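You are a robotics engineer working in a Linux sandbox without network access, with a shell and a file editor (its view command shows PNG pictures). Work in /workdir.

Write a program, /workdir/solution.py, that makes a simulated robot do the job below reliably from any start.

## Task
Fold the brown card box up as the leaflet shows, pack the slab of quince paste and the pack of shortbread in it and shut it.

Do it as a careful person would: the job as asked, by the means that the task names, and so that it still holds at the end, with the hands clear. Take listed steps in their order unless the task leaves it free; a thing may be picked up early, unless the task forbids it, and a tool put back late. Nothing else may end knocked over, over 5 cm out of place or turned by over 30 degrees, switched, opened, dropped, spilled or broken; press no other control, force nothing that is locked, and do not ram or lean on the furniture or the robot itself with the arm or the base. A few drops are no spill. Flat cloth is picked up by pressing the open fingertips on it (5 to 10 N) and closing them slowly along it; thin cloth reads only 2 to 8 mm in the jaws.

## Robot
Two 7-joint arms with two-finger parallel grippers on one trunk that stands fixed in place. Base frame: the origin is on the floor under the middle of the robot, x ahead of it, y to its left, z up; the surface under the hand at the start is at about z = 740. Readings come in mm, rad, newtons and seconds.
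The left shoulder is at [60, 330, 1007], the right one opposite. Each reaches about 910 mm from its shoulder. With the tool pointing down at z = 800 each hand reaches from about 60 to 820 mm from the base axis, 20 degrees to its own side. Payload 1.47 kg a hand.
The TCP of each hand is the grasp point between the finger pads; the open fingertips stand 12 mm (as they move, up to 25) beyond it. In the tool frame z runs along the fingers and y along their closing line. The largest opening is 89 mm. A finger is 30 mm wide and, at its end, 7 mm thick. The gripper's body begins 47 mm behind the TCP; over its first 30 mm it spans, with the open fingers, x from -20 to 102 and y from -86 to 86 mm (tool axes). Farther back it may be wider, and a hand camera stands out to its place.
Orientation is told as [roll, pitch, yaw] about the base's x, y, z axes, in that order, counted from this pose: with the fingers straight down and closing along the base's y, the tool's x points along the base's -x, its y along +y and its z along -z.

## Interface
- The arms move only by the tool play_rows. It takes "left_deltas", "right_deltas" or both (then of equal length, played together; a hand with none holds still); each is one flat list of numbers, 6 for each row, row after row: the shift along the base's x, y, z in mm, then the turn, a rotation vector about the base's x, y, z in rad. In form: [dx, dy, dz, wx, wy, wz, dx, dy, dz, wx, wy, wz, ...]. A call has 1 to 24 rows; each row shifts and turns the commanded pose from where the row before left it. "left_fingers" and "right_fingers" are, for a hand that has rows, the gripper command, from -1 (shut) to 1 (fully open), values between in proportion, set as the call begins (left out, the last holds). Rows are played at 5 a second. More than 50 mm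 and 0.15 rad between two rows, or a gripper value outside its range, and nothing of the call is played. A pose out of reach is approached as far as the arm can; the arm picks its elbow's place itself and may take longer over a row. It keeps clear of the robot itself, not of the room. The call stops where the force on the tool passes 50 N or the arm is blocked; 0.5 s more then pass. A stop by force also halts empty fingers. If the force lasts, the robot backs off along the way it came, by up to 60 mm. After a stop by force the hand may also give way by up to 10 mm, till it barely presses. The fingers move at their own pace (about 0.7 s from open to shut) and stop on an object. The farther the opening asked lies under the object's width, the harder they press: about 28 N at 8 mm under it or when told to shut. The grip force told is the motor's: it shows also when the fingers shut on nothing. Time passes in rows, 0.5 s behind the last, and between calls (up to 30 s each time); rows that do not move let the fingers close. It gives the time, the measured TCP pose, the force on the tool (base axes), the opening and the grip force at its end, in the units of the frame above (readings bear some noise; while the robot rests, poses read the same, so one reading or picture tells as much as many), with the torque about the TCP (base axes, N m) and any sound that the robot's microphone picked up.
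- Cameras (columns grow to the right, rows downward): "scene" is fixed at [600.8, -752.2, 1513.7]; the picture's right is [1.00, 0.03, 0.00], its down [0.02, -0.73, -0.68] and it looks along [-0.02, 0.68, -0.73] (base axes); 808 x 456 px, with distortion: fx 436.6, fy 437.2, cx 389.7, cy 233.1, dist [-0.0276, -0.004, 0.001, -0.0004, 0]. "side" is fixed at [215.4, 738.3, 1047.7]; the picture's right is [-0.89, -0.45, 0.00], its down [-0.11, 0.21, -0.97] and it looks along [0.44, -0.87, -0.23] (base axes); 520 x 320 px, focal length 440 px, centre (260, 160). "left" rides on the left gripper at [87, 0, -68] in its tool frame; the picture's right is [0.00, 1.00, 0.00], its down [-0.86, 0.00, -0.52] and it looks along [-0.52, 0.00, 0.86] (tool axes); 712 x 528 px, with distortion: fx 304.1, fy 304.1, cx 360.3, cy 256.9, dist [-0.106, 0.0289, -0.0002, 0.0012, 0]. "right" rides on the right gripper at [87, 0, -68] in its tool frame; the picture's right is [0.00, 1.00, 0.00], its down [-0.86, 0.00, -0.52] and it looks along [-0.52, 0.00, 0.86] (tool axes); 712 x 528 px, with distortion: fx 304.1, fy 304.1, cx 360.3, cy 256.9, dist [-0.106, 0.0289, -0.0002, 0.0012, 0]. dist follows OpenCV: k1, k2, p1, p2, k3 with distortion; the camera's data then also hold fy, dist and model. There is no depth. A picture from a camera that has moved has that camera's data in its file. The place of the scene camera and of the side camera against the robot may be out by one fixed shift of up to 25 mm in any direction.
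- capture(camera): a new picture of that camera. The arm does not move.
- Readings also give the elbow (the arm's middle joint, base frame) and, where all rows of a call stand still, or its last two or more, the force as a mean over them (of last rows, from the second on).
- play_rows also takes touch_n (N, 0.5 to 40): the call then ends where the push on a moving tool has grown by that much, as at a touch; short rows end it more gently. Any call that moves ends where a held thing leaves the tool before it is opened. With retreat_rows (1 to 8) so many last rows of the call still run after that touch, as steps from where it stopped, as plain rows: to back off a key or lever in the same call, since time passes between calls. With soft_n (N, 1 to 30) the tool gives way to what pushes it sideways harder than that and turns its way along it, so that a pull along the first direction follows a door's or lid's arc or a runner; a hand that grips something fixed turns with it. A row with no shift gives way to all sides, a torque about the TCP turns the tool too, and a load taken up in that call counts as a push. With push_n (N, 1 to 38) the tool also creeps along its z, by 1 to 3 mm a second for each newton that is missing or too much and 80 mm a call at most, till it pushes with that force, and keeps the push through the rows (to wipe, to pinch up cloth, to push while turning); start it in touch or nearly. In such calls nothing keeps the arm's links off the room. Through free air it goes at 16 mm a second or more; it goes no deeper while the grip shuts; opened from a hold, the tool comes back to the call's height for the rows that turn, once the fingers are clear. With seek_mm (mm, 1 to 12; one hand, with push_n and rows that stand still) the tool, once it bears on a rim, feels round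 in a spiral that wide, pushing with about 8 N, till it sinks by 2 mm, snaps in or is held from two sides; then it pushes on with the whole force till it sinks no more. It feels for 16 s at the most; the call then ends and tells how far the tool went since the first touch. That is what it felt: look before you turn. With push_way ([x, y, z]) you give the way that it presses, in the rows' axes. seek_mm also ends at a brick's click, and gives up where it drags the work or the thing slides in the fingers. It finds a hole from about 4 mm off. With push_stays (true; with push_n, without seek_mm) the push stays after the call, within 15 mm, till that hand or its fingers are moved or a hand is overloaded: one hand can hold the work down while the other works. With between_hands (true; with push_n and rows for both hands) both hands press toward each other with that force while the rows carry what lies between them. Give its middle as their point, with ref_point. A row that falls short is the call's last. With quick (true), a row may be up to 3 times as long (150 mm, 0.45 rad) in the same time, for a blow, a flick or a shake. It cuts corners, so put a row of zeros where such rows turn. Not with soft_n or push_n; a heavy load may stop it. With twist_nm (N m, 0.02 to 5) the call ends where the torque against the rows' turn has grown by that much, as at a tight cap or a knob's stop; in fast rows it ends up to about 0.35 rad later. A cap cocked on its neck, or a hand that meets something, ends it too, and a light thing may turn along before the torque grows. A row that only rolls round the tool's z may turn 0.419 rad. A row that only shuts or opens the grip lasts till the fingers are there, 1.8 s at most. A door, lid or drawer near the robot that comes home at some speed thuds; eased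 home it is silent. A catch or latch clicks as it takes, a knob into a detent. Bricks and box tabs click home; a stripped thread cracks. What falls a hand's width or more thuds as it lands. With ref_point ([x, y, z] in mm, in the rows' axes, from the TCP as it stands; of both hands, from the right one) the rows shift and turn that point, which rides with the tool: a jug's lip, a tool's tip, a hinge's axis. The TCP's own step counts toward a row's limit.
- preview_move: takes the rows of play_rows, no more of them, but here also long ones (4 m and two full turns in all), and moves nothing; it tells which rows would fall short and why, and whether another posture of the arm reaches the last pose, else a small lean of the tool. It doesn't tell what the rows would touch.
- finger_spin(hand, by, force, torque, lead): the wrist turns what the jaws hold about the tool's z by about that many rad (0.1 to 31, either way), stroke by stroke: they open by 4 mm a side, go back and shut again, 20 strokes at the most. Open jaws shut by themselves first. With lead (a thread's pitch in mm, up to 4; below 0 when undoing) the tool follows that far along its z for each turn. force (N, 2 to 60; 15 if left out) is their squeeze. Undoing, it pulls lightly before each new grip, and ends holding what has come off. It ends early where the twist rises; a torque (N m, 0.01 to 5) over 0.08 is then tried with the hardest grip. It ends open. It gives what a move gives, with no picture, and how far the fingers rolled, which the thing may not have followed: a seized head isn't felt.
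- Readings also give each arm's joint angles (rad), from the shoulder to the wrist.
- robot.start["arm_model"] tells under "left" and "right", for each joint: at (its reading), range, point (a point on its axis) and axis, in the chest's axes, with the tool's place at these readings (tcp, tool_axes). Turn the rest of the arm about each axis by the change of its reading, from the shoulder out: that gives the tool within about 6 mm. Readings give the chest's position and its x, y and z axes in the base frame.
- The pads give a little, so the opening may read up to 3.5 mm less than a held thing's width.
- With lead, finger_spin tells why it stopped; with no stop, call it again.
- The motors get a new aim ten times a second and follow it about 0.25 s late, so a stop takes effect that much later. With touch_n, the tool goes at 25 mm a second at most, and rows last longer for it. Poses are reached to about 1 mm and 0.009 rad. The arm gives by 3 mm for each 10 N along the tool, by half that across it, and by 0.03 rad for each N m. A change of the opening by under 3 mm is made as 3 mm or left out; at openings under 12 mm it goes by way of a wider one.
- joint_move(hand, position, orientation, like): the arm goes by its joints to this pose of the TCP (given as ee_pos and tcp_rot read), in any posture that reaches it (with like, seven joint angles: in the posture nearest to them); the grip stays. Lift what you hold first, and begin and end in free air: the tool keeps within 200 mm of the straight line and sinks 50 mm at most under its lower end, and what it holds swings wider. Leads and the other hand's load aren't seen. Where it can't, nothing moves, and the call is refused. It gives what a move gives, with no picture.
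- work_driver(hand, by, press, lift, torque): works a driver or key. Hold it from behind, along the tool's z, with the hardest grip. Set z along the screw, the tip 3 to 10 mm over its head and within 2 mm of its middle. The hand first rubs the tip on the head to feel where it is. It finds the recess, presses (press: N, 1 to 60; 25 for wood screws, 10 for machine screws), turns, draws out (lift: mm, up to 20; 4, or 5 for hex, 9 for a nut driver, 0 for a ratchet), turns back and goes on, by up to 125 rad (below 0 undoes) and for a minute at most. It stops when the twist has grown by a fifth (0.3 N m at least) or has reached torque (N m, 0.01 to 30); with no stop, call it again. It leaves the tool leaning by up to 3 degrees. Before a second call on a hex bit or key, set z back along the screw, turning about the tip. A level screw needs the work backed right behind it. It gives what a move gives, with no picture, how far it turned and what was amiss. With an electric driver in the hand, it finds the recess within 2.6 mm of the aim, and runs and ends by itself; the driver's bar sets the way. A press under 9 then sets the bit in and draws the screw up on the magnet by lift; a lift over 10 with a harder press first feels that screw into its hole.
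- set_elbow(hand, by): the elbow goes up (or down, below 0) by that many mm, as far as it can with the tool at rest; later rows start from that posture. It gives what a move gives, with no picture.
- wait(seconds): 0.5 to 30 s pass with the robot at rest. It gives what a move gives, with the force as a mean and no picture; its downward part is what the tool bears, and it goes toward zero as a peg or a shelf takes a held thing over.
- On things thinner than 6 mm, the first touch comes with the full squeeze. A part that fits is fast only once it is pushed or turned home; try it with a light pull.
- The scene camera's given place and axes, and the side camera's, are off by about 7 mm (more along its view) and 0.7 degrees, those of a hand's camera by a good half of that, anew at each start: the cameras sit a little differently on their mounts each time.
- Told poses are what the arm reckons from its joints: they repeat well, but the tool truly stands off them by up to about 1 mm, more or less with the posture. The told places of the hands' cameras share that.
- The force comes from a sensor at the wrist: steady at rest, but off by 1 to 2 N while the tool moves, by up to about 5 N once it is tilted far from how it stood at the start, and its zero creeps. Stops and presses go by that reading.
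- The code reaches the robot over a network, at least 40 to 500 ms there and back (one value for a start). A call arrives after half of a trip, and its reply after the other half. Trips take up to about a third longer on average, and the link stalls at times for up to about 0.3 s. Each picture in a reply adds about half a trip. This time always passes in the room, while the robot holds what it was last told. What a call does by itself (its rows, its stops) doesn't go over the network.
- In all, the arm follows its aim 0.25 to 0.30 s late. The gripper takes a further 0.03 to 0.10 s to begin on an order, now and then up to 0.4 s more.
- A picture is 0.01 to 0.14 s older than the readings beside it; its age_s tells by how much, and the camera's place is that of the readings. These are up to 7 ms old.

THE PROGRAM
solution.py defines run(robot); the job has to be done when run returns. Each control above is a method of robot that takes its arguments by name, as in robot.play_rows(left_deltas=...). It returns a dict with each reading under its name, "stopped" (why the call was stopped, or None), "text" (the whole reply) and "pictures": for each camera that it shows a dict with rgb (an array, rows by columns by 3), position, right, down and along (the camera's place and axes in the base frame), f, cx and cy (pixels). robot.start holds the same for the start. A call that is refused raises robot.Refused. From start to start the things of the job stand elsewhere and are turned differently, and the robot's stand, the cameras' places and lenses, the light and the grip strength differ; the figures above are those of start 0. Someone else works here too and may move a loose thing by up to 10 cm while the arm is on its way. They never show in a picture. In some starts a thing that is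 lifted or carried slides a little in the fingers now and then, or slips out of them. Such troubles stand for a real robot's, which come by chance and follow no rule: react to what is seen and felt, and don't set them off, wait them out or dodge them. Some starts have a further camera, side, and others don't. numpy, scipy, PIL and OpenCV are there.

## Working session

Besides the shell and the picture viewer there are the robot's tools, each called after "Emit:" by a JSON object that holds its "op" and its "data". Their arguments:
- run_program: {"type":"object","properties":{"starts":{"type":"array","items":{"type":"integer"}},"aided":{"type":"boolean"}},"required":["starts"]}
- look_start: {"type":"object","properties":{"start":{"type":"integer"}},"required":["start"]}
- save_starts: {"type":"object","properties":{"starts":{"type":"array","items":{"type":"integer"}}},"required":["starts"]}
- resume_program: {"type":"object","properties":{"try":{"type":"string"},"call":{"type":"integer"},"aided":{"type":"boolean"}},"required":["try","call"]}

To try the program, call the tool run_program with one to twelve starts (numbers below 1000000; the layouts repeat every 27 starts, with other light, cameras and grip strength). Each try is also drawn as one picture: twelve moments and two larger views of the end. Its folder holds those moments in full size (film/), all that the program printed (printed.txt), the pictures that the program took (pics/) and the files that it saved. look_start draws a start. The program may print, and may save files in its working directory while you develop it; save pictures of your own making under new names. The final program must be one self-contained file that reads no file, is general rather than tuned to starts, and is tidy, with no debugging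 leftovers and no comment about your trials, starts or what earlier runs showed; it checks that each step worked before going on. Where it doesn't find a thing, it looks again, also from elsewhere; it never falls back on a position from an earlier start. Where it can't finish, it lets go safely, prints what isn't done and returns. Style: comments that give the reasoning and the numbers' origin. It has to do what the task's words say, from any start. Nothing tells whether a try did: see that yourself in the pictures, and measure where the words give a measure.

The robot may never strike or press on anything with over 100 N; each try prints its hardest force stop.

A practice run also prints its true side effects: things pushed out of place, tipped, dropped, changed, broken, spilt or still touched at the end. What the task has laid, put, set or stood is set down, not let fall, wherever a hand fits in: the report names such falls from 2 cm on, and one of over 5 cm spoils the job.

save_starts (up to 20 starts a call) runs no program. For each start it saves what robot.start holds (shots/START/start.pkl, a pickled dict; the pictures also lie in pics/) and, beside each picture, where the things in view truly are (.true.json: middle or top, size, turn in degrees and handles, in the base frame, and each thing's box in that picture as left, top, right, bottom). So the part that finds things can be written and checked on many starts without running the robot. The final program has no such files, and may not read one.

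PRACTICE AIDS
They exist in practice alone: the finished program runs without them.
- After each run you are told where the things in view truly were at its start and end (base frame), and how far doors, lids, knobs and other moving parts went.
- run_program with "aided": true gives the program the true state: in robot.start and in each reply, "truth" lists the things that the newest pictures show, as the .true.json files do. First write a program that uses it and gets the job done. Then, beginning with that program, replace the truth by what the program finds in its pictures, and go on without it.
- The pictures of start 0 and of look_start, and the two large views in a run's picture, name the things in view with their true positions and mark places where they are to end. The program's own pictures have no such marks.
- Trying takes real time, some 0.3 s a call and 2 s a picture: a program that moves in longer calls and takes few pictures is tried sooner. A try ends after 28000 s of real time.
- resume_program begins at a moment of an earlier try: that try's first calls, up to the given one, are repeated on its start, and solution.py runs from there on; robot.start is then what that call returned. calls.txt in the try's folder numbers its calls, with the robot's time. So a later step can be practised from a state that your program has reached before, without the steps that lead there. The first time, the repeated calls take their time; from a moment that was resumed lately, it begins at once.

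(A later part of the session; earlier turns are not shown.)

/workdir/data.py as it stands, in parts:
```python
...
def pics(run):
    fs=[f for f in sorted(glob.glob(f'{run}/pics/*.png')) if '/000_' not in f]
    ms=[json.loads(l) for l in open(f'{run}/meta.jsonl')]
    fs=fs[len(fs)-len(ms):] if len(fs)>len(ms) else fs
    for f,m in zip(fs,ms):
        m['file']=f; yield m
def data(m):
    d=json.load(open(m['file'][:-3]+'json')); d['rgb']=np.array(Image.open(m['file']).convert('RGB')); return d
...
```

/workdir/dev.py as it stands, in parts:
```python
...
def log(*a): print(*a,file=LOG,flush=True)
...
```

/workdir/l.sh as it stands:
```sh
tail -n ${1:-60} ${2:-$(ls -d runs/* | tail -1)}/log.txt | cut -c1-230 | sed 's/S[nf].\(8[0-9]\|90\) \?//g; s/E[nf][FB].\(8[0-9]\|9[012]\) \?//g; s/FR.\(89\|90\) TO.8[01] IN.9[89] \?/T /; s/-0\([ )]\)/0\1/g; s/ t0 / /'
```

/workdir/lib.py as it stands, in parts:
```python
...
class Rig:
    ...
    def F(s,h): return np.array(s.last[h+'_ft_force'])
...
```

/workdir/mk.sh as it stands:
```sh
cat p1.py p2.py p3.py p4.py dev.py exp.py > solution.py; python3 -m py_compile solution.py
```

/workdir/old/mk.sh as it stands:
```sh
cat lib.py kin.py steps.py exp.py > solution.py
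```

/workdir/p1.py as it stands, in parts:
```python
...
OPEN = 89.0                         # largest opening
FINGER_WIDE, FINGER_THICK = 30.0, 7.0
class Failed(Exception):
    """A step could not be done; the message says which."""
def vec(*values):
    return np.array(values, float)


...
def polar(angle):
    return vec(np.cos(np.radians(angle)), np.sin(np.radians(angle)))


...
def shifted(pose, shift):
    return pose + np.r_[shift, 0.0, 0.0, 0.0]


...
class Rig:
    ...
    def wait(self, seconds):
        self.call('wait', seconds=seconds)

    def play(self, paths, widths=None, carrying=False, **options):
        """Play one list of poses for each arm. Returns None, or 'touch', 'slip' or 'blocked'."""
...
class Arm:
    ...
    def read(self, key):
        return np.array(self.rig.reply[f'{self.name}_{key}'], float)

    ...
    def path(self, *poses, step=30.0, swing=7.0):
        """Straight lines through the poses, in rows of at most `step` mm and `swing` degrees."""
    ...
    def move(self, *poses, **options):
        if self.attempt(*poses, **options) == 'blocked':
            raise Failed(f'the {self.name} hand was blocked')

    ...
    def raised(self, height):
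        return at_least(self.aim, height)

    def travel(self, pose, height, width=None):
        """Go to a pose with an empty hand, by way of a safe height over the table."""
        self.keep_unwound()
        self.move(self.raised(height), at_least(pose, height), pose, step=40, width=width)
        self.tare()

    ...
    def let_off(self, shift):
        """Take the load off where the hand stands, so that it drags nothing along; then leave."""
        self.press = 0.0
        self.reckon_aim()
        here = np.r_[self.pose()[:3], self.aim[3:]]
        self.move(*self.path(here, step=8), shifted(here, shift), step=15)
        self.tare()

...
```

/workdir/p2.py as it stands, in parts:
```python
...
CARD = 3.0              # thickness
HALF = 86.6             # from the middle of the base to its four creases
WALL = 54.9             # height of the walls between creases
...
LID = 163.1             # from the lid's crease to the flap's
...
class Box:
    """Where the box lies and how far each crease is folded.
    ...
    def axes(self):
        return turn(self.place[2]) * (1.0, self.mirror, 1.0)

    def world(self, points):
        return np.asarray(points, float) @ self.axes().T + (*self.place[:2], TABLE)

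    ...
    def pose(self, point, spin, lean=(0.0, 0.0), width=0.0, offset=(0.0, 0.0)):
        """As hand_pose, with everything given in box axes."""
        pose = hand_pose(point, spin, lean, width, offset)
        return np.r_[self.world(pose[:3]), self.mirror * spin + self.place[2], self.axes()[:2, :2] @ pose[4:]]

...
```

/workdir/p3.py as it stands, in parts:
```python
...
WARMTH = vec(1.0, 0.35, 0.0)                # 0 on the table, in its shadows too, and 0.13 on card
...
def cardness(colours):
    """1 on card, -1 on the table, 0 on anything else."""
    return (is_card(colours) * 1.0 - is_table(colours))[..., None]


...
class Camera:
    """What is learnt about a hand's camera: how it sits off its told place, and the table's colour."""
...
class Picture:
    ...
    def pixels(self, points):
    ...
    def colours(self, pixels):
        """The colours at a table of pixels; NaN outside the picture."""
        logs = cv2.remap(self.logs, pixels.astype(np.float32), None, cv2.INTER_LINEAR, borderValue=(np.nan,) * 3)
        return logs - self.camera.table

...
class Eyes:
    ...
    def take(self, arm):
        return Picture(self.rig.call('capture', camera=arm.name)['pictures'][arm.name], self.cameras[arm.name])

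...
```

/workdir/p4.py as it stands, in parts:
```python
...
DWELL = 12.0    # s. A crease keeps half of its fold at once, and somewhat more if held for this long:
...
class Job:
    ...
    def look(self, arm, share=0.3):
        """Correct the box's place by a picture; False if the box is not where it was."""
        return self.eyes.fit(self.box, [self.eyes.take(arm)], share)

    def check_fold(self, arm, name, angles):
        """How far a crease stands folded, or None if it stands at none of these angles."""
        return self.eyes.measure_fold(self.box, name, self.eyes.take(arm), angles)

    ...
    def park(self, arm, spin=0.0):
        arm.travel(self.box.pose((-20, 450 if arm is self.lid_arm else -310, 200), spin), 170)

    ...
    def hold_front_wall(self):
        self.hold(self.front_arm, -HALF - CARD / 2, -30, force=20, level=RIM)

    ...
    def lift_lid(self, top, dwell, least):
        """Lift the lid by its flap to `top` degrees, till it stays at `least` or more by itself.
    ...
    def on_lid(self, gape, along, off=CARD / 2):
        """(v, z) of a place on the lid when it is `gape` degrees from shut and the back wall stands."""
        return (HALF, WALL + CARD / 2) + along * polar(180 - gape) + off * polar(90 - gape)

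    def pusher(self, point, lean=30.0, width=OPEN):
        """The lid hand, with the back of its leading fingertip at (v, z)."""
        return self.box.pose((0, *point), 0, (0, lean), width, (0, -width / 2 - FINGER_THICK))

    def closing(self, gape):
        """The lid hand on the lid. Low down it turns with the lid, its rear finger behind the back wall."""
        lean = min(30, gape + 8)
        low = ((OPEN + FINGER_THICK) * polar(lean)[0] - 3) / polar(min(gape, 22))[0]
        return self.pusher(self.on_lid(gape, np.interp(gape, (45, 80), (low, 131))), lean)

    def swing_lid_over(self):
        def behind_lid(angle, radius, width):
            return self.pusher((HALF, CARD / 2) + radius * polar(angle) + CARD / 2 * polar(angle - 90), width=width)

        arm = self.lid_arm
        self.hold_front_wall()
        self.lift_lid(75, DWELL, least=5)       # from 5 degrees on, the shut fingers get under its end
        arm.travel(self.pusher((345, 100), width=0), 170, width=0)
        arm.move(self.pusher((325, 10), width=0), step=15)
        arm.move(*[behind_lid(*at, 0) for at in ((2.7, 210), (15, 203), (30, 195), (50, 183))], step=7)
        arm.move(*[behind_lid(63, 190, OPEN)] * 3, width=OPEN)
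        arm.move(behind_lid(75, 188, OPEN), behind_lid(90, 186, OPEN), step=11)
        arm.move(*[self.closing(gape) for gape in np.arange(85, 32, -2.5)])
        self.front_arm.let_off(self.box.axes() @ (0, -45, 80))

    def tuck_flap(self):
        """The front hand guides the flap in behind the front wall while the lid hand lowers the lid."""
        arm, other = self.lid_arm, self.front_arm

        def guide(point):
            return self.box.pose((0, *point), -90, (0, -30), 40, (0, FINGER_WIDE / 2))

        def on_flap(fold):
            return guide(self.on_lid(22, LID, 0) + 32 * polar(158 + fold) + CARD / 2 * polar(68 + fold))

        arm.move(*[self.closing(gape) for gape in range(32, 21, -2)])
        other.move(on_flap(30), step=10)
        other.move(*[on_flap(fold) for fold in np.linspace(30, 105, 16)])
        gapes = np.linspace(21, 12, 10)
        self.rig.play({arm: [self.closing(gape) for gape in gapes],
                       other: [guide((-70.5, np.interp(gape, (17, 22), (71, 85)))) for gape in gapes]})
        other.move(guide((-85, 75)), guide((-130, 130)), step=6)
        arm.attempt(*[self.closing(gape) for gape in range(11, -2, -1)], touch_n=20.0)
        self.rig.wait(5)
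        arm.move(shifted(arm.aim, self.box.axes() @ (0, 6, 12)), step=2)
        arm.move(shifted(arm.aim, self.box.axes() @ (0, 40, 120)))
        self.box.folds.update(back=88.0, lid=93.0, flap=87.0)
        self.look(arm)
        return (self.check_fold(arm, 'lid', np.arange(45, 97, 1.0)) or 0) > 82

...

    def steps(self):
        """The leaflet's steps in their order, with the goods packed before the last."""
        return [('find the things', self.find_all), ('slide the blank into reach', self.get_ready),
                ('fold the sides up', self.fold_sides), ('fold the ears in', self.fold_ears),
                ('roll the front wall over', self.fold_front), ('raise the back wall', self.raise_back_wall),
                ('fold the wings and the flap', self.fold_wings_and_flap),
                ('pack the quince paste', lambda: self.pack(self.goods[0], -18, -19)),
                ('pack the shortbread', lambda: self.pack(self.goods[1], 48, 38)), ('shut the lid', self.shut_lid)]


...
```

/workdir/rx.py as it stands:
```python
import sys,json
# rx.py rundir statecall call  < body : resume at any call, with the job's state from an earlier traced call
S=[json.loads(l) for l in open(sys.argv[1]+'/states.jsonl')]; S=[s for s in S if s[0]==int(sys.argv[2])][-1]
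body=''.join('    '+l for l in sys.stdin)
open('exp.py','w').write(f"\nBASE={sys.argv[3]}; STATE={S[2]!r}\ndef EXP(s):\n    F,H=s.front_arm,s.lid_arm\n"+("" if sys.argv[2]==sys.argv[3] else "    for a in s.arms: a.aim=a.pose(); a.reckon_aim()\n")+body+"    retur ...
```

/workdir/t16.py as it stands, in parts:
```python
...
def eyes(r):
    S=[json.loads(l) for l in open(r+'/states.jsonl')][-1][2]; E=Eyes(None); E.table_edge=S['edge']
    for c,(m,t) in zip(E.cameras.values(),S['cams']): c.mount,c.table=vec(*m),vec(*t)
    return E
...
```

```bash
cd /workdir; python3 - <<'P'
s=open('p4.py').read()
a=s.index("    def swing_lid_over(self):"); b=s.index("    def tuck_flap(self):")
s=s[:a]+'''    def behind_lid(self, angle, radius, width=OPEN):
        """The lid hand on the outside of the lid while that is still in line with the back wall."""
        return self.pusher((HALF, CARD / 2) + radius * polar(angle) + CARD / 2 * polar(angle - 90), width=width)

    def get_behind_lid(self):
        arm = self.lid_arm
        self.lift_lid(75, DWELL, least=5)       # from 5 degrees on, the shut fingers get under its end
        arm.travel(self.pusher((345, 100), width=0), 170, width=0)
        arm.move(self.pusher((325, 10), width=0), step=15)
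        arm.move(*[self.behind_lid(*at, 0) for at in ((2.7, 210), (15, 203), (30, 195), (50, 183))], step=7)
        arm.move(*[self.behind_lid(63, 190)] * 3, width=OPEN)

    def swing_lid_over(self):
        self.lid_arm.move(self.behind_lid(75, 188), self.behind_lid(90, 186), step=11)
        self.lid_arm.move(*[self.closing(gape) for gape in np.arange(85, 32, -2.5)])
        self.front_arm.let_off(self.box.axes() @ (0, -45, 80))

'''+s[b:]
a=s.index("        self.box.folds.update(back=88.0, lid=93.0, flap=87.0)"); b=s.index("    def steps(self):")
s=s[:a]+'''
    def is_shut(self):
        """Whether the outline is that of the shut box, seen from where the lid hand is or from higher up."""
        arm = self.lid_arm
        for height in (160, 260):
            arm.move(arm.raised(height))
            self.box.folds.update(back=88.0, lid=93.0, flap=87.0)
            if self.look(arm, 0.55) and (self.check_fold(arm, 'lid', np.arange(45, 97, 1.0)) or 0) > 82:
                return True
        return False

    def shut_lid(self):
        for attempt in range(3):
            self.hold_front_wall()
            if attempt == 0:
                self.get_behind_lid()
            else:
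                self.lid_arm.travel(self.behind_lid(63, 190), 260, width=OPEN)
            self.swing_lid_over()
            self.tuck_flap()
            if self.is_shut():
                for arm in self.arms:
                    self.park(arm)
                return
            self.box.folds.update(back=62.0, lid=56.0, flap=55.0)      # so a lid springs back that did not catch
        raise Failed('the lid does not stay shut')

'''+s[b:]
open('p4.py','w').write(s)
P
python3 rx.py runs/065_start74 361 361 <<'E'
arm=H
def bad():
    arm.move(*[s.closing(g) for g in range(32,21,-2)])
    log('res',arm.attempt(*[s.closing(g) for g in range(21,-2,-1)],touch_n=20.0))
    s.rig.wait(5)
    arm.move(shifted(arm.aim, s.box.axes() @ (0, 6, 12)), step=2)
    arm.move(shifted(arm.aim, s.box.axes() @ (0, 40, 120)))
    del s.tuck_flap, s.hold_front_wall, s.swing_lid_over
s.tuck_flap=bad; s.hold_front_wall=s.get_behind_lid=s.swing_lid_over=lambda:None
s.shut_lid()
E
sh mk.sh
```

```text
(no output)
```

Emit:
{"op": "resume_program", "data": {"try": "runs/065_start74", "call": 361, "aided": true}}

```text
start 74: the program ran to its end; ended at 1052 s after 44 calls; force stops 0; side effects: none; picture: runs/067_start74/film.png
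truly, at the start (base frame, mm): brown card box middle [538.0, -178.0, 741.0], turned 9.0 degrees; slab of quince paste middle [678.0, -569.0, 748.0], turned -81.0 degrees; brown card box inside top [537.0, -177.0, 743.0], turned 9.0 degrees; pack of shortbread middle [694.0, 221.0, 748.0], turned -158.0 degrees; brown card box left front ear middle [443.0, -308.0, 741.0], turned to -0.0 degrees (shut 90.0, open 0.0); brown card box inner wall middle [566.0, -352.0, 741.0], turned to -0.0 degrees (shut 90.0, open 0.0); brown card box wall top middle [561.0, -322.0, 741.0], turned to -0.0 degrees (shut 90.0, open 0.0); brown card box front wall middle [556.0, -291.0, 741.0], turned to -0.0 degrees (shut 90.0, open 0.0); brown card box lid middle [502.0, 42.0, 741.0], turned to 0.0 degrees (shut 90.0, open 0.0); brown card box left lid wing middle [399.0, 29.0, 741.0], turned to 0.0 degrees (shut 90.0, open 0.0); brown card box back wall middle [519.0, -66.0, 741.0], turned to -0.0 degrees (shut 90.0, open 0.0); brown card box left back ear middle [407.0, -86.0, 741.0], turned to 0.0 degrees (shut 90.0, open 0.0); brown card box lid flap middle [485.0, 145.0, 741.0], turned to 0.0 degrees (shut 90.0, open 0.0); brown card box left side middle [425.0, -197.0, 741.0], turned to -0.0 degrees (shut 90.0, open 0.0); brown card box right lid wing middle [603.0, 62.0, 741.0], turned to 0.0 degrees (shut 90.0, open 0.0); brown card box right front ear middle [668.0, -271.0, 741.0], turned to -0.0 degrees (shut 90.0, open 0.0)
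truly, at the end (base frame, mm): brown card box middle [512.0, -234.0, 741.0], turned 1.0 degrees; slab of quince paste middle [516.0, -265.0, 751.0], turned 2.0 degrees; brown card box inside top [512.0, -233.0, 743.0], turned 1.0 degrees; pack of shortbread middle [516.0, -201.0, 751.0], turned -177.0 degrees; brown card box lid flap middle [511.0, -174.0, 948.0], turned to 62.9 degrees (shut 90.0, open 0.0); brown card box lid middle [510.0, -132.0, 864.0], turned to 52.3 degrees (shut 90.0, open 0.0); brown card box right lid wing middle [594.0, -152.0, 862.0], turned to 86.8 degrees (shut 90.0, open 0.0); brown card box left lid wing middle [428.0, -156.0, 862.0], turned to 88.7 degrees (shut 90.0, open 0.0); brown card box wall top middle [514.0, -318.0, 797.0], turned to 80.6 degrees (shut 90.0, open 0.0); brown card box inner wall middle [514.0, -314.0, 770.0], turned to 98.5 degrees (shut 90.0, open 0.0); brown card box right side middle [599.0, -233.0, 769.0], turned to 88.7 degrees (shut 90.0, open 0.0); brown card box left side middle [425.0, -236.0, 769.0], turned to 88.8 degrees (shut 90.0, open 0.0); brown card box front wall middle [514.0, -321.0, 769.0], turned to 89.6 degrees (shut 90.0, open 0.0); brown card box right back ear middle [568.0, -149.0, 770.0], turned to 89.0 degrees (shut 90.0, open 0.0); brown card box left back ear middle [453.0, -153.0, 770.0], turned to 91.1 degrees (shut 90.0, open 0.0); brown card box right front ear middle [572.0, -317.0, 770.0], turned to 89.6 degrees (shut 90.0, open 0.0)
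truly, parts that move: brown card box left front ear turns from 90 (shut) to 0 (open) degrees: -0 at the start, -0 to -0 on the way, -0 at the end; brown card box inner wall turns from 90 (shut) to 0 (open) degrees: -0 at the start, -0 to 98.5 on the way, 98.5 at the end; brown card box wall top turns from 90 (shut) to 0 (open) degrees: -0 at the start, -0 to 80.8 on the way, 80.6 at the end; brown card box front wall turns from 90 (shut) to 0 (open) degrees: -0 at the start, -0 to 90.4 on the way, 89.6 at the end; brown card box lid turns from 90 (shut) to 0 (open) degrees: 0 at the start, 0 to 86.1 on the way, 52.3 at the end; brown card box left lid wing turns from 90 (shut) to 0 (open) degrees: 0 at the start, 0 to 91.7 on the way, 88.7 at the end; brown card box back wall turns from 90 (shut) to 0 (open) degrees: -0 at the start, -0 to 90.4 on the way, 51.2 at the end; brown card box left back ear turns from 90 (shut) to 0 (open) degrees: 0 at the start, 0 to 107.3 on the way, 91.1 at the end
FAILED the box was not under the holding hand
```

```bash
cd /workdir; sh l.sh 45
```

```text
res None
364 shut_lid:1413 Hf(0 -1 6)  | 515 -133 0 T BA=90 LI=86 FL=38 Wn=92 Wf=91 
365 shut_lid:1413 H(0 45 44) f(0 1 2) w89 LEFT | 515 -133 0 T BA=90 LI=86 FL=39 Wn=92 Wf=91 
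366 shut_lid:1413 H(0 50 49) f(0 0 0) w88  | 515 -133 0 T BA=88 LI=85 FL=50 Wn=92 Wf=91 
367 shut_lid:1413 H(0 89 169) f(0 0 0) w88  | 515 -133 0 T BA=62 LI=56 FL=51 Wn=92 Wf=91 
368 is_shut:1399 H(0 89 169) f(0 0 0) w88  
   fit False 44 205 moved 0.0 0.0 0.0 err 1.1 0.5 0.4 
370 is_shut:1399 H(0 90 260) f(0 0 0) w88  | 515 -133 0 T BA=51 LI=52 FL=51 Wn=92 Wf=91 
   fit False 97 300 moved 0.0 0.0 0.0 err 1.1 0.5 0.4 
372 hold:945 F(0 -88 148) f(0 0 0) w30  
   fit True 51 65 moved -1.7 -0.1 0.3 err -0.6 0.4 0.7 | 515 -133 0 T BA?51 LI=52 FL=51 Wn=92 Wf=91 
374 hold:955 F(1 -88 65) f(0 0 0) w30  
375 hold:956 F(0 -88 57) f(0 0 0) w30 TOUCH 
376 hold:958 F(0 -88 56) f(-1 0 20) w31  
377 shut_lid:1411 H(0 213 133) f(-1 0 0) w88 Ff(-1 0 21)  | 515 -133 0 T BA=51 LI=52 FL=51 Wn=92 Wf=91 
378 swing_lid_over:1369 H(1 127 152) f(0 0 0) w88 Ff(-1 0 20)  | 515 -133 0 T BA=52 LI=52 FL=51 Wn=92 Wf=91 
379 swing_lid_over:1370 H(12 59 99) f(-8 24 40) w84 Ff(2 -3 18)  | 517 -135 -1 T BA=63 LI=59 FL=51 Wn=90 EnB=107 Wf=89 EfB=106
380 swing_lid_over:1371 Hf(1 1 1) F(0 -135 134) f(0 0 0) w30  | 513 -192 0 T BA=64 LI=58 FL=51 Wn=89 EnB=104 Wf=88 EfB=103
== tuck_flap 380 1000s
381 tuck_flap:1383 H(2 45 58) f(0 4 7) w89  | 513 -197 0 T BA=64 LI=58 FL=51 Wn=89 EnB=104 Wf=88 EfB=103
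382 tuck_flap:1384 Hf(1 3 6) F(0 -108 105) f(0 0 0) w30  | 513 -198 0 T BA=65 LI=58 FL=51 Wn=89 EnB=104 Wf=88 EfB=103
383 tuck_flap:1385 Hf(1 2 5) F(0 -82 77) f(0 0 0) w30  | 513 -198 0 T BA=65 LI=57 FL=51 Wn=89 EnB=104 Wf=88 EfB=103
384 tuck_flap:1387 H(3 44 54) f(-1 5 9) w88 F(0 -83 63) f(0 -1 0) w30  | 513 -207 0 T BA=66 LI=57 FL=73 Wn?89 EnB=104 Wf=88 EfB=103
385 tuck_flap:1389 Hf(-1 4 8) F(0 -142 122) f(0 0 0) w30  | 514 -208 0 T BA=67 LI=57 FL=63 Wn=89 EnB=106 Wf=87 EfB=104
386 tuck_flap:1390 H(2 44 41) f(0 3 5) w88  | 513 -230 1 T BA=66 LI=56 FL=63 Wn=89 EnB=100 Wf=87 EfB=100
387 tuck_flap:1391 Hf(1 3 5)  | 513 -231 1 T BA=66 LI=56 FL=63 Wn=89 EnB=99 Wf=87 EfB=100
388 tuck_flap:1392 H(-1 50 49) f(0 1 0) w88  | 512 -234 1 T BA=65 LI=55 FL=63 Wn=89 Wf=87 
389 tuck_flap:1393 H(-1 90 169) f(0 0 0) w88  | 512 -234 1 T BA?65 LI=52 FL=63 Wn=89 Wf=87 
390 is_shut:1399 H(-1 90 169) f(1 0 0) w88  
   fit False 0 206 moved 0.0 0.0 0.0 err 2.3 101.9 -0.4 
392 is_shut:1399 H(0 90 260) f(1 0 -1) w88  
   fit False 16 301 moved 0.0 0.0 0.0 err 2.3 101.9 -0.4 
394 hold:945 F(-1 -88 148) f(0 0 0) w30  
   fit False 11 16 moved 0.0 0.0 0.0 err 2.3 101.9 -0.4 
396 hold:945 F(0 -88 258) f(0 0 0) w30  
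   fit True 64 97 moved -2.2 5.4 0.2 err 0.1 107.3 -0.2 
398 hold:955 F(0 -89 65) f(0 0 0) w30  | 512 -234 1 T BA=51 LI=52 FL?63 Wn=89 Wf=87 
399 hold:956 F(0 -88 49) f(0 0 0) w30  
FAILED the box was not under the holding hand
400 H(2 84 260) f(0 0 -1) w88  
401 H(2 84 260) f(0 0 0) w88  
402 H(2 84 260) f(0 0 0) w88  
403 F(0 -88 49) f(0 0 0) w30  
404 F(0 -88 49) f(0 0 0) w40  
405 F(0 -88 261) f(0 0 0) w40  | 512 -234 1 T BA?51 LI=52 FL=63 Wn=89 Wf=87 
```

```bash
cd /workdir; python3 - <<'P'
s=open('p4.py').read()
a=s.index("    def behind_lid(self"); b=s.index("    def steps(self):")
s=s[:a]+'''    def swing_lid_over(self):
        def behind_lid(angle, radius, width):
            return self.pusher((HALF, CARD / 2) + radius * polar(angle) + CARD / 2 * polar(angle - 90), width=width)

        arm = self.lid_arm
        self.hold_front_wall()
        self.lift_lid(75, DWELL, least=5)       # from 5 degrees on, the shut fingers get under its end
        arm.travel(self.pusher((345, 100), width=0), 170, width=0)
        arm.move(self.pusher((325, 10), width=0), step=15)
        arm.move(*[behind_lid(*at, 0) for at in ((2.7, 210), (15, 203), (30, 195), (50, 183))], step=7)
        arm.move(*[behind_lid(63, 190, OPEN)] * 3, width=OPEN)
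        arm.move(behind_lid(75, 188, OPEN), behind_lid(90, 186, OPEN), step=11)
        arm.move(*[self.closing(gape) for gape in np.arange(85, 32, -2.5)])
        self.front_arm.let_off(self.box.axes() @ (0, -45, 80))

    def tuck_flap(self):
        """The front hand guides the flap in behind the front wall while the lid hand lowers the lid."""
        arm, other = self.lid_arm, self.front_arm

        def guide(point):
            return self.box.pose((0, *point), -90, (0, -30), 40, (0, FINGER_WIDE / 2))

        def on_flap(fold):
            return guide(self.on_lid(22, LID, 0) + 32 * polar(158 + fold) + CARD / 2 * polar(68 + fold))

        arm.move(*[self.closing(gape) for gape in range(32, 21, -2)])
        other.move(on_flap(30), step=10)
        other.move(*[on_flap(fold) for fold in np.linspace(30, 105, 16)])
        gapes = np.linspace(21, 12, 10)
        self.rig.play({arm: [self.closing(gape) for gape in gapes],
                       other: [guide((-70.5, np.interp(gape, (17, 22), (71, 85)))) for gape in gapes]})
        other.move(guide((-85, 75)), guide((-150, 140)), step=6)
        arm.attempt(*[self.closing(gape) for gape in range(11, -2, -1)], touch_n=20.0)
        self.rig.wait(5)
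        # Back the same way: a lid that has not caught follows the finger, and the back wall is still backed.
        arm.move(*[self.closing(gape) for gape in range(0, 33, 2)])

    def looks_shut(self, arm):
        """Of a shut box, 70 to 85 % of the model's outline is found; with the lid ajar, under 40 %."""
        self.box.folds.update(back=88.0, lid=93.0, flap=87.0)
        return self.look(arm, 0.55) and (self.check_fold(arm, 'lid', np.arange(45, 97, 1.0)) or 0) > 82

    def shut_lid(self):
        self.swing_lid_over()
        for _ in range(3):
            self.tuck_flap()
            if self.looks_shut(self.front_arm):
                break
        for height in (170, 260):
            self.lid_arm.move(self.box.pose((0, 90, height), 0))
            if self.looks_shut(self.lid_arm):
                for arm in self.arms:
                    self.park(arm)
                return
        raise Failed('the lid does not stay shut')

'''+s[b:]
open('p4.py','w').write(s)
P
python3 rx.py runs/065_start74 361 361 <<'E'
arm=H
def bad():
    arm.move(*[s.closing(g) for g in range(32,21,-2)])
    F.move(s.box.pose((0,-150,140), -90, (0, -30), 40, (0, FINGER_WIDE / 2)))
    log('res',arm.attempt(*[s.closing(g) for g in range(21,-2,-1)],touch_n=20.0))
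    s.rig.wait(5)
    arm.move(*[s.closing(gape) for gape in range(0, 33, 2)])
    del s.tuck_flap
s.tuck_flap=bad; s.swing_lid_over=lambda:None
s.shut_lid()
E
sh mk.sh
```

```text
(no output)
```

Emit:
{"op": "resume_program", "data": {"try": "runs/065_start74", "call": 361, "aided": true}}

```text
start 74: the program ran to its end; ended at 1048 s after 32 calls; force stops 0; side effects: none; picture: runs/068_start74/film.png
truly, at the start (base frame, mm): brown card box middle [538.0, -178.0, 741.0], turned 9.0 degrees; slab of quince paste middle [678.0, -569.0, 748.0], turned -81.0 degrees; brown card box inside top [537.0, -177.0, 743.0], turned 9.0 degrees; pack of shortbread middle [694.0, 221.0, 748.0], turned -158.0 degrees; brown card box left front ear middle [443.0, -308.0, 741.0], turned to -0.0 degrees (shut 90.0, open 0.0); brown card box inner wall middle [566.0, -352.0, 741.0], turned to -0.0 degrees (shut 90.0, open 0.0); brown card box wall top middle [561.0, -322.0, 741.0], turned to -0.0 degrees (shut 90.0, open 0.0); brown card box front wall middle [556.0, -291.0, 741.0], turned to -0.0 degrees (shut 90.0, open 0.0); brown card box lid middle [502.0, 42.0, 741.0], turned to 0.0 degrees (shut 90.0, open 0.0); brown card box left lid wing middle [399.0, 29.0, 741.0], turned to 0.0 degrees (shut 90.0, open 0.0); brown card box back wall middle [519.0, -66.0, 741.0], turned to -0.0 degrees (shut 90.0, open 0.0); brown card box left back ear middle [407.0, -86.0, 741.0], turned to 0.0 degrees (shut 90.0, open 0.0); brown card box lid flap middle [485.0, 145.0, 741.0], turned to 0.0 degrees (shut 90.0, open 0.0); brown card box left side middle [425.0, -197.0, 741.0], turned to -0.0 degrees (shut 90.0, open 0.0); brown card box right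 lid wing middle [603.0, 62.0, 741.0], turned to 0.0 degrees (shut 90.0, open 0.0); brown card box right front ear middle [668.0, -271.0, 741.0], turned to -0.0 degrees (shut 90.0, open 0.0)
truly, at the end (base frame, mm): brown card box middle [515.0, -136.0, 741.0], turned 0.0 degrees; pack of shortbread middle [519.0, -98.0, 751.0], turned -179.0 degrees; brown card box wall top middle [516.0, -220.0, 797.0], turned to 80.8 degrees (shut 90.0, open 0.0); brown card box front wall middle [516.0, -223.0, 769.0], turned to 89.6 degrees (shut 90.0, open 0.0); brown card box inner wall middle [516.0, -216.0, 770.0], turned to 98.4 degrees (shut 90.0, open 0.0); brown card box lid flap middle [516.0, -211.0, 772.0], turned to 86.9 degrees (shut 90.0, open 0.0); brown card box right front ear middle [573.0, -219.0, 769.0], turned to 89.6 degrees (shut 90.0, open 0.0); brown card box lid middle [515.0, -129.0, 795.0], turned to 92.9 degrees (shut 90.0, open 0.0); brown card box left lid wing middle [434.0, -133.0, 774.0], turned to 91.0 degrees (shut 90.0, open 0.0); brown card box left side middle [428.0, -137.0, 769.0], turned to 89.4 degrees (shut 90.0, open 0.0); brown card box right lid wing middle [597.0, -132.0, 774.0], turned to 90.4 degrees (shut 90.0, open 0.0); brown card box right side middle [602.0, -136.0, 769.0], turned to 89.4 degrees (shut 90.0, open 0.0); brown card box back wall middle [515.0, -49.0, 769.0], turned to 87.7 degrees (shut 90.0, open 0.0); brown card box left back ear middle [457.0, -53.0, 769.0], turned to 89.5 degrees (shut 90.0, open 0.0); brown card box right back ear middle [572.0, -52.0, 769.0], turned to 89.5 degrees (shut 90.0, open 0.0)
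truly, parts that move: brown card box left front ear turns from 90 (shut) to 0 (open) degrees: -0 at the start, -0 to -0 on the way, -0 at the end; brown card box inner wall turns from 90 (shut) to 0 (open) degrees: -0 at the start, -0 to 98.4 on the way, 98.4 at the end; brown card box wall top turns from 90 (shut) to 0 (open) degrees: -0 at the start, -0 to 80.8 on the way, 80.8 at the end; brown card box front wall turns from 90 (shut) to 0 (open) degrees: -0 at the start, -0 to 89.6 on the way, 89.6 at the end; brown card box lid turns from 90 (shut) to 0 (open) degrees: 0 at the start, 0 to 92.9 on the way, 92.9 at the end; brown card box left lid wing turns from 90 (shut) to 0 (open) degrees: 0 at the start, 0 to 91.7 on the way, 91 at the end; brown card box back wall turns from 90 (shut) to 0 (open) degrees: -0 at the start, -0 to 90.4 on the way, 87.7 at the end; brown card box left back ear turns from 90 (shut) to 0 (open) degrees: 0 at the start, 0 to 90 on the way, 89.5 at the end
```

```bash
cd /workdir; sh l.sh 35; ls runs/068*/pics
```

```text
363 shut_lid:1401 F(0 -162 132) f(0 0 0) w30  
364 shut_lid:1401 H(1 42 42) f(-1 0 6) w90  | 515 -133 0 T BA=90 LI=86 FL=38 Wn=92 Wf=91 
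res None
365 shut_lid:1401 Hf(0 0 6)  | 516 -133 0 T BA=90 LI=86 FL=36 Wn=92 Wf=91 
366 shut_lid:1401 H(1 44 41) f(1 1 2) w89 LEFT | 516 -133 0 T BA=90 LI=86 FL=39 Wn=92 Wf=91 
367 shut_lid:1401 H(0 52 67) f(-1 0 0) w88  | 515 -133 0 T BA=84 LI=65 FL=51 Wn=92 Wf=91 
   fit False 11 17 moved 0.0 0.0 0.0 err 1.5 0.9 0.4 
== tuck_flap 368 974s
369 tuck_flap:1381 H(-1 45 53) f(0 1 0) w89  | 515 -133 0 T BA=86 LI=73 FL=51 Wn=91 Wf=91 
370 tuck_flap:1382 F(0 -109 106) f(0 0 0) w30  | 515 -133 0 T BA=87 LI=72 FL=51 Wn=91 Wf=91 
371 tuck_flap:1383 Hf(0 2 0) F(0 -83 78) f(1 -2 0) w30  | 515 -133 0 T BA=86 LI=73 FL=98 Wn=91 Wf=91 
372 tuck_flap:1385 H(0 43 49) f(-1 3 3) w89 F(-1 -84 62) f(1 -3 -2) w30  | 516 -134 0 T BA=87 LI=80 FL=104 Wn=91 Wf=90 
373 tuck_flap:1387 F(0 -163 133) f(0 0 0) w30  | 516 -134 0 T BA=87 LI=81 FL=93 Wn=91 Wf=90 
374 tuck_flap:1388 H(0 44 39) f(0 0 2) w89  | 516 -134 0 T BA=88 LI=92 FL=88 Wn=91 Wf=90 
375 tuck_flap:1389  | 516 -134 0 T BA=88 LI=93 FL=87 Wn=91 Wf=90 
376 tuck_flap:1391 H(0 52 66) f(0 0 0) w88  
   fit True 63 68 moved -0.2 -2.1 0.1 err 0.5 -0.6 0.3 
   fold LI 76.0 35.00
== tuck_flap 378 1004s
379 tuck_flap:1381 H(-1 45 54) f(0 0 1) w88  
380 tuck_flap:1382 F(-1 -109 105) f(0 0 0) w30  
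381 tuck_flap:1383 F(0 -82 77) f(0 0 0) w30  
382 tuck_flap:1385 H(0 43 47) f(0 0 0) w88 F(0 -83 63) f(0 0 0) w30  | 515 -136 0 T BA=88 LI=93 FL=87 Wn=91 Wf=90 
383 tuck_flap:1387 F(0 -164 133) f(0 0 0) w30  
384 tuck_flap:1388 H(0 43 38) f(-1 0 1) w89  
385 tuck_flap:1389  
386 tuck_flap:1391 H(0 53 66) f(0 -1 0) w88  
   fit True 63 68 moved -0.3 -2.0 0.2 err 0.3 -0.0 0.4 
   fold LI 91.5 35.00
389 shut_lid:1405 H(0 90 170) f(0 0 0) w88  
   fit True 128 196 moved 2.6 0.8 -0.1 err 2.9 0.8 0.3 
   fold LI 88.5 86.00
392 park:933 H(-20 450 199) f(0 0 0) w88  
393 park:933 F(-19 -310 200) f(0 0 1) w30  
DONE | 515 -136 0 T BA=88 LI=93 FL=87 Wn=91 Wf=90 [([518.0, -166.0, 751.0], 0.0), ([519.0, -98.0, 751.0], -179.0)]
420_right.json
420_right.png
430_right.json
430_right.png
431_right.json
431_right.png
440_right.json
440_right.png
441_right.json
441_right.png
443_left.json
443_left.png
444_left.json
444_left.png
```

```bash
cd /workdir; python3 -c "
from PIL import Image
import numpy as np
r='runs/068_start74/pics/'
a=[np.array(Image.open(r+n+'.png').convert('RGB').resize((534,396))) for n in ('420_right','430_right','443_left')]
Image.fromarray(np.hstack(a)).save('v.png')"
```

```text
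(no output)
```

View /workdir/v.png

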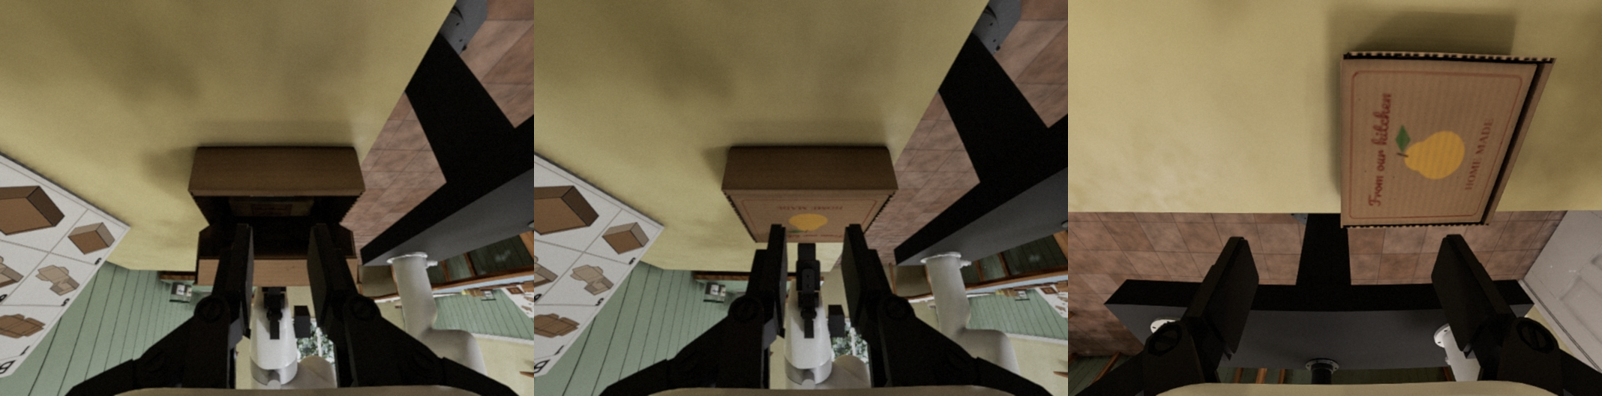

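```bash
cd /workdir; sed -i 's/            if self.looks_shut(self.front_arm):/            if self.looks_shut(self.lid_arm):/' p4.py; sh mk.sh
```

```text
(no output)
```

Emit:
{"op": "resume_program", "data": {"try": "runs/065_start74", "call": 361, "aided": true}}

```text
start 74: the program ran to its end; ended at 1017 s after 22 calls; force stops 0; side effects: none; picture: runs/069_start74/film.png
truly, at the start (base frame, mm): brown card box middle [538.0, -178.0, 741.0], turned 9.0 degrees; slab of quince paste middle [678.0, -569.0, 748.0], turned -81.0 degrees; brown card box inside top [537.0, -177.0, 743.0], turned 9.0 degrees; pack of shortbread middle [694.0, 221.0, 748.0], turned -158.0 degrees; brown card box left front ear middle [443.0, -308.0, 741.0], turned to -0.0 degrees (shut 90.0, open 0.0); brown card box inner wall middle [566.0, -352.0, 741.0], turned to -0.0 degrees (shut 90.0, open 0.0); brown card box wall top middle [561.0, -322.0, 741.0], turned to -0.0 degrees (shut 90.0, open 0.0); brown card box front wall middle [556.0, -291.0, 741.0], turned to -0.0 degrees (shut 90.0, open 0.0); brown card box lid middle [502.0, 42.0, 741.0], turned to 0.0 degrees (shut 90.0, open 0.0); brown card box left lid wing middle [399.0, 29.0, 741.0], turned to 0.0 degrees (shut 90.0, open 0.0); brown card box back wall middle [519.0, -66.0, 741.0], turned to -0.0 degrees (shut 90.0, open 0.0); brown card box left back ear middle [407.0, -86.0, 741.0], turned to 0.0 degrees (shut 90.0, open 0.0); brown card box lid flap middle [485.0, 145.0, 741.0], turned to 0.0 degrees (shut 90.0, open 0.0); brown card box left side middle [425.0, -197.0, 741.0], turned to -0.0 degrees (shut 90.0, open 0.0); brown card box right lid wing middle [603.0, 62.0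, 741.0], turned to 0.0 degrees (shut 90.0, open 0.0); brown card box right front ear middle [668.0, -271.0, 741.0], turned to -0.0 degrees (shut 90.0, open 0.0)
truly, at the end (base frame, mm): brown card box middle [515.0, -134.0, 741.0], turned 0.0 degrees; pack of shortbread middle [519.0, -95.0, 751.0], turned -179.0 degrees; brown card box wall top middle [515.0, -217.0, 797.0], turned to 80.8 degrees (shut 90.0, open 0.0); brown card box front wall middle [516.0, -221.0, 769.0], turned to 89.6 degrees (shut 90.0, open 0.0); brown card box inner wall middle [515.0, -214.0, 770.0], turned to 98.4 degrees (shut 90.0, open 0.0); brown card box lid flap middle [515.0, -209.0, 771.0], turned to 86.6 degrees (shut 90.0, open 0.0); brown card box right front ear middle [573.0, -217.0, 769.0], turned to 89.6 degrees (shut 90.0, open 0.0); brown card box lid middle [515.0, -127.0, 795.0], turned to 93.2 degrees (shut 90.0, open 0.0); brown card box left side middle [428.0, -134.0, 769.0], turned to 89.4 degrees (shut 90.0, open 0.0); brown card box left lid wing middle [433.0, -130.0, 773.0], turned to 91.0 degrees (shut 90.0, open 0.0); brown card box right lid wing middle [597.0, -129.0, 773.0], turned to 90.3 degrees (shut 90.0, open 0.0); brown card box right side middle [602.0, -133.0, 769.0], turned to 89.4 degrees (shut 90.0, open 0.0); brown card box back wall middle [514.0, -46.0, 769.0], turned to 87.8 degrees (shut 90.0, open 0.0); brown card box left back ear middle [457.0, -51.0, 769.0], turned to 89.7 degrees (shut 90.0, open 0.0); brown card box right back ear middle [572.0, -50.0, 769.0], turned to 89.6 degrees (shut 90.0, open 0.0)
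truly, parts that move: brown card box left front ear turns from 90 (shut) to 0 (open) degrees: -0 at the start, -0 to -0 on the way, -0 at the end; brown card box inner wall turns from 90 (shut) to 0 (open) degrees: -0 at the start, -0 to 98.4 on the way, 98.4 at the end; brown card box wall top turns from 90 (shut) to 0 (open) degrees: -0 at the start, -0 to 80.8 on the way, 80.8 at the end; brown card box front wall turns from 90 (shut) to 0 (open) degrees: -0 at the start, -0 to 89.6 on the way, 89.6 at the end; brown card box lid turns from 90 (shut) to 0 (open) degrees: 0 at the start, 0 to 93.2 on the way, 93.2 at the end; brown card box left lid wing turns from 90 (shut) to 0 (open) degrees: 0 at the start, 0 to 91.7 on the way, 91 at the end; brown card box back wall turns from 90 (shut) to 0 (open) degrees: -0 at the start, -0 to 90.4 on the way, 87.8 at the end; brown card box left back ear turns from 90 (shut) to 0 (open) degrees: 0 at the start, 0 to 90.3 on the way, 89.7 at the end
```

```bash
cd /workdir; sh l.sh 28; python3 -c "
from PIL import Image
import numpy as np,glob
F=sorted(glob.glob('runs/069*/pics/*.png')); print(F)
a=[np.array(Image.open(n).convert('RGB').resize((534,396))) for n in F[:2]]
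Image.fromarray(np.hstack(a)).save('v.png')"
```

```text
== shut_lid 361 954s
362 shut_lid:1401 H(0 46 53) f(1 0 1) w89  | 515 -133 0 T BA=90 LI=67 FL=62 Wn=92 Wf=91 
363 shut_lid:1401 F(0 -162 132) f(0 0 0) w30  
364 shut_lid:1401 H(1 42 42) f(-1 0 6) w90  | 515 -133 0 T BA=90 LI=86 FL=38 Wn=92 Wf=91 
res None
365 shut_lid:1401 Hf(0 0 6)  | 516 -133 0 T BA=90 LI=86 FL=36 Wn=92 Wf=91 
366 shut_lid:1401 H(1 44 41) f(0 1 2) w89 LEFT | 516 -133 0 T BA=90 LI=86 FL=39 Wn=92 Wf=91 
367 shut_lid:1401 H(0 52 67) f(-1 0 0) w88  | 515 -133 0 T BA=84 LI=65 FL=51 Wn=92 Wf=91 
   fit False 50 92 moved 0.0 0.0 0.0 err 1.5 0.9 0.4 
== tuck_flap 368 974s
369 tuck_flap:1381 H(0 45 54) f(-1 1 1) w89  | 515 -133 0 T BA=86 LI=73 FL=51 Wn=91 Wf=91 
370 tuck_flap:1382 F(0 -109 106) f(0 0 0) w30  
371 tuck_flap:1383 Hf(0 2 0) F(0 -83 77) f(0 -2 0) w30  | 515 -133 0 T BA=86 LI=73 FL=98 Wn=91 Wf=91 
372 tuck_flap:1385 H(0 44 49) f(-1 2 3) w89 F(0 -84 62) f(0 -3 -1) w30  | 515 -133 0 T BA=87 LI=80 FL=101 Wn=91 Wf=90 
373 tuck_flap:1387 Hf(0 1 1) F(0 -163 133) f(0 0 0) w30  | 515 -133 0 T BA=87 LI=81 FL=93 Wn=91 Wf=90 
374 tuck_flap:1388 H(0 43 38) f(-1 1 2) w89  | 515 -133 0 T BA=88 LI=92 FL=88 Wn=91 Wf=90 
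375 tuck_flap:1389  | 515 -133 0 T BA=88 LI=93 FL=87 Wn=91 Wf=90 
376 tuck_flap:1391 H(0 52 66) f(0 0 0) w88  | 515 -134 0 T BA=88 LI=93 FL=87 Wn=91 Wf=90 
   fit True 76 115 moved 0.5 -0.2 0.8 err 2.0 1.1 0.7 
   fold LI 92.6 23.00
379 shut_lid:1405 H(-1 90 170) f(0 0 0) w88  
   fit True 124 188 moved 0.6 -0.4 -0.5 err 2.7 0.7 0.2 
   fold LI 90.5 89.00
382 park:933 H(-20 451 200) f(-1 0 0) w88  
383 park:933 F(-21 -310 199) f(0 1 0) w30  
DONE | 515 -134 0 T BA=88 LI=93 FL=87 Wn=91 Wf=90 [([519.0, -95.0, 751.0], -179.0)]
['runs/069_start74/pics/420_left.png', 'runs/069_start74/pics/430_left.png', 'runs/069_start74/pics/431_left.png', 'runs/069_start74/pics/433_left.png', 'runs/069_start74/pics/434_left.png']
```

View /workdir/v.png

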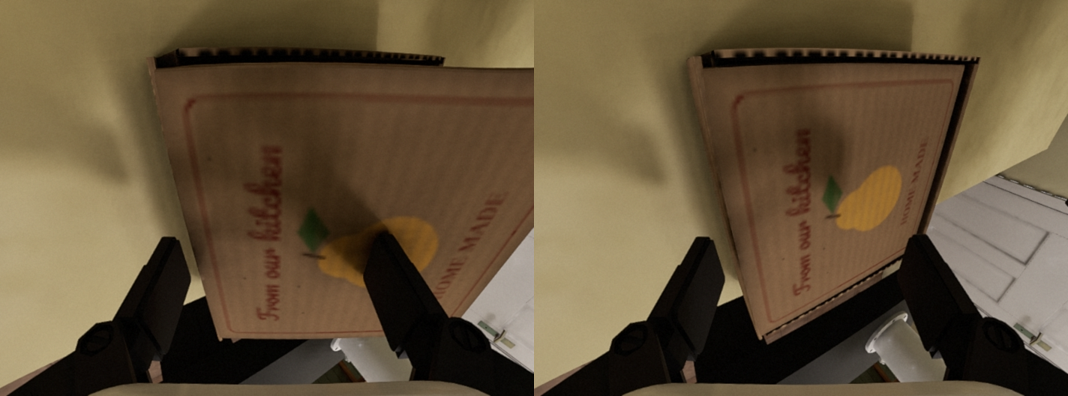

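```bash
cd /workdir; python3 - <<'P'
s=open('p4.py').read()
a=s.index("        # Back the same way: a lid"); b=s.index("    def steps(self):")
s=s[:a]+'''        # Back the same way, so that the back wall stays backed. A lid that has not caught follows the
        # finger, and then hides the table beyond the front wall.
        arm.move(*[self.closing(gape) for gape in range(0, 33, 2)])
        picture = self.eyes.take(arm)
        beyond = self.box.world([[(u, *self.on_lid(gape, LID - 5)) for u in range(45, 71, 5)] for gape in range(8, 15)])
        return cardness(picture.colours(picture.pixels(beyond))).mean() < 0

    def looks_shut(self, height):
        """Of a shut box 65 % or more of the model's outline is found; with the lid sprung open, under 40 %."""
        arm = self.lid_arm
        arm.move(self.box.pose((0, 90, height), 0))
        self.box.folds.update(back=88.0, lid=93.0, flap=87.0)
        return self.look(arm, 0.5) and (self.check_fold(arm, 'lid', np.arange(45, 97, 1.0)) or 0) > 82

    def shut_lid(self):
        self.swing_lid_over()
        for _ in range(3):
            if self.tuck_flap():
                break
        if not (self.looks_shut(170) or self.looks_shut(260)):
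            raise Failed('the lid does not stay shut')
        for arm in self.arms:
            self.park(arm)

'''+s[b:]
open('p4.py','w').write(s)
P
cat data.py | head -30; cat > t19.py <<'P'
import sys
exec(open('data.py').read())
run='runs/069_start74'
S=[json.loads(l) for l in open(run+'/states.jsonl')]
for m in list(pics(run))[:2]:
    st=S[0][2]; cam=Camera(); k=0 if m['cam']=='left' else 1; cam.mount,cam.table=vec(*st['cams'][k][0]),vec(*st['cams'][k][1])
    p=Picture(data(m),cam); b=Box(m['est'],m['mirror'])
    on=lambda gape,along,off=1.5:(HALF, WALL + CARD / 2) + along * polar(180 - gape) + off * polar(90 - gape)
    P=b.world([[(u,*on(g,LID-5)) for u in range(45,71,5)] for g in range(8,15)]); px=p.pixels(P)
    print(m['n'],cardness(p.colours(px)).mean(),px[0,0],px[-1,-1],np.median(p.colours(px).reshape(-1,3),0))
P
python3 t19.py
```

```text
import json,glob,numpy as np,cv2
from PIL import Image
exec(open('p1.py').read()+open('p2.py').read()+open('p3.py').read())
def pics(run):
    fs=[f for f in sorted(glob.glob(f'{run}/pics/*.png')) if '/000_' not in f]
    ms=[json.loads(l) for l in open(f'{run}/meta.jsonl')]
    fs=fs[len(fs)-len(ms):] if len(fs)>len(ms) else fs
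    for f,m in zip(fs,ms):
        m['file']=f; yield m
def data(m):
    d=json.load(open(m['file'][:-3]+'json')); d['rgb']=np.array(Image.open(m['file']).convert('RGB')); return d
def tbox(m):
    b=Box(m['place'],m['mirror']); b.folds.update(fo(m['folds'])); return b
def fo(f): return dict(zip([n for n in PANELS if len(f)>15 or n[0]!='tab'],f))
7 1.0 [595.82028442 172.12716242] [655.56339683 122.54361057] [ 0.19295691 -0.0611183  -0.9096663 ]
16 -1.0 [597.90637335 173.59541213] [658.35967548 123.59075739] [ 0.02971662 -0.06721969 -0.30754352]
```

```bash
cd /workdir; for r in runs/04[89]* runs/05* runs/062* runs/064* runs/065*; do python3 - $r <<'P'
import sys,re,os
f=sys.argv[1]+'/log.txt'
if os.path.exists(f):
    L=open(f).read().split('\n')
    for i,l in enumerate(L):
        if 'carry_in' in l and not l.startswith('==') and ('LEFT' in l or re.search(r' w(4[0-6]|[123]?\d)\b',l)):
            nx=[x for x in L[i:i+12] if x.startswith('   slab')]
            print(sys.argv[1][5:],L[i-1][:60],'||',l[:70],'||',nx[0][8:70] if nx else '')
P
done; grep -c "== carry_in" runs/05[5-9]*/log.txt runs/06[245]*/log.txt | grep -v ":0"
```

```text
050_start7 277 carry_in:1193 F(48 -336 14) f(-0 0 -2) w52   || 278 carry_in:1193 F(47 -336 79) f(0 0 -1) w43 LEFT  || slab True 0.90 611 -452 124 true 611 -452 748 -57.0 tilt 0
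062_start63 309 carry_in:1264 H(244 396 14) f(0 0 -1) w52   || 310 carry_in:1264 H(175 296 75) f(-0 0 -0) w43 LEFT | 459 -130 0 t0 FR || pack True 0.76 658 192 63 true 660 191 748 -117.0 tilt 0
065_start75 323 carry_in:1288 F(35 -310 14) f(-0 -0 -2) w52   || 324 carry_in:1288 F(16 -154 74) f(-0 0 -1) w43 LEFT | 463 -118 -2 t0 F || slab True 0.89 477 -310 -2 true 477 -311 748 -1.0 tilt 0
runs/055_start33/log.txt:2
runs/055_start35/log.txt:2
runs/055_start39/log.txt:2
runs/055_start45/log.txt:2
runs/057_start35/log.txt:2
runs/059_start54/log.txt:2
runs/059_start57/log.txt:2
runs/062_start59/log.txt:2
runs/062_start63/log.txt:3
runs/062_start70/log.txt:2
runs/062_start96/log.txt:2
runs/064_start65/log.txt:2
runs/064_start67/log.txt:2
runs/064_start91/log.txt:2
runs/065_start74/log.txt:2
runs/065_start75/log.txt:3
runs/065_start76/log.txt:2
```

```bash
cd /workdir; cat > t20.py <<'P'
import sys
exec(open('data.py').read())
run='runs/063_start70'
S=[json.loads(l) for l in open(run+'/states.jsonl')]
M=[m for m in pics(run) if m['tag'].startswith('survey') and m['T'].get('pack of shortbread',{}).get('tilt',0)>45 or m['T'].get('pack of shortbread') is None and m['tag'].startswith('survey')]
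print([(m['n'],m['cam'],m['T'].get('pack of shortbread',{}).get('centre')) for m in M])
out=[]
for m in M[:2]+M[-2:]:
    st=S[0][2]; cam=Camera(); k=0 if m['cam']=='left' else 1; cam.mount,cam.table=vec(*st['cams'][k][0]),vec(*st['cams'][k][1])
    p=Picture(data(m),cam); c=p.logs-cam.table
    im=p.data['rgb'].copy(); mk=(c[...,1]>0.1)&(c@WARMTH<0.09)&(c[...,2]>-1.7)
    im2=im.copy(); im2[mk]=(0,0,255); out.append(np.vstack([im[:400],im2[:400]]))
Image.fromarray(np.hstack(out)).resize((2000,562)).save('v.png')
P
python3 t20.py
```

```text
[(98, 'left', [518.0, -22.0, 769.0]), (99, 'right', [518.0, -22.0, 769.0]), (105, 'left', [518.0, -22.0, 769.0]), (106, 'right', [518.0, -22.0, 769.0]), (108, 'left', [518.0, -22.0, 769.0]), (109, 'right', [518.0, -22.0, 769.0]), (111, 'left', [518.0, -22.0, 769.0]), (112, 'right', [518.0, -22.0, 769.0])]
```

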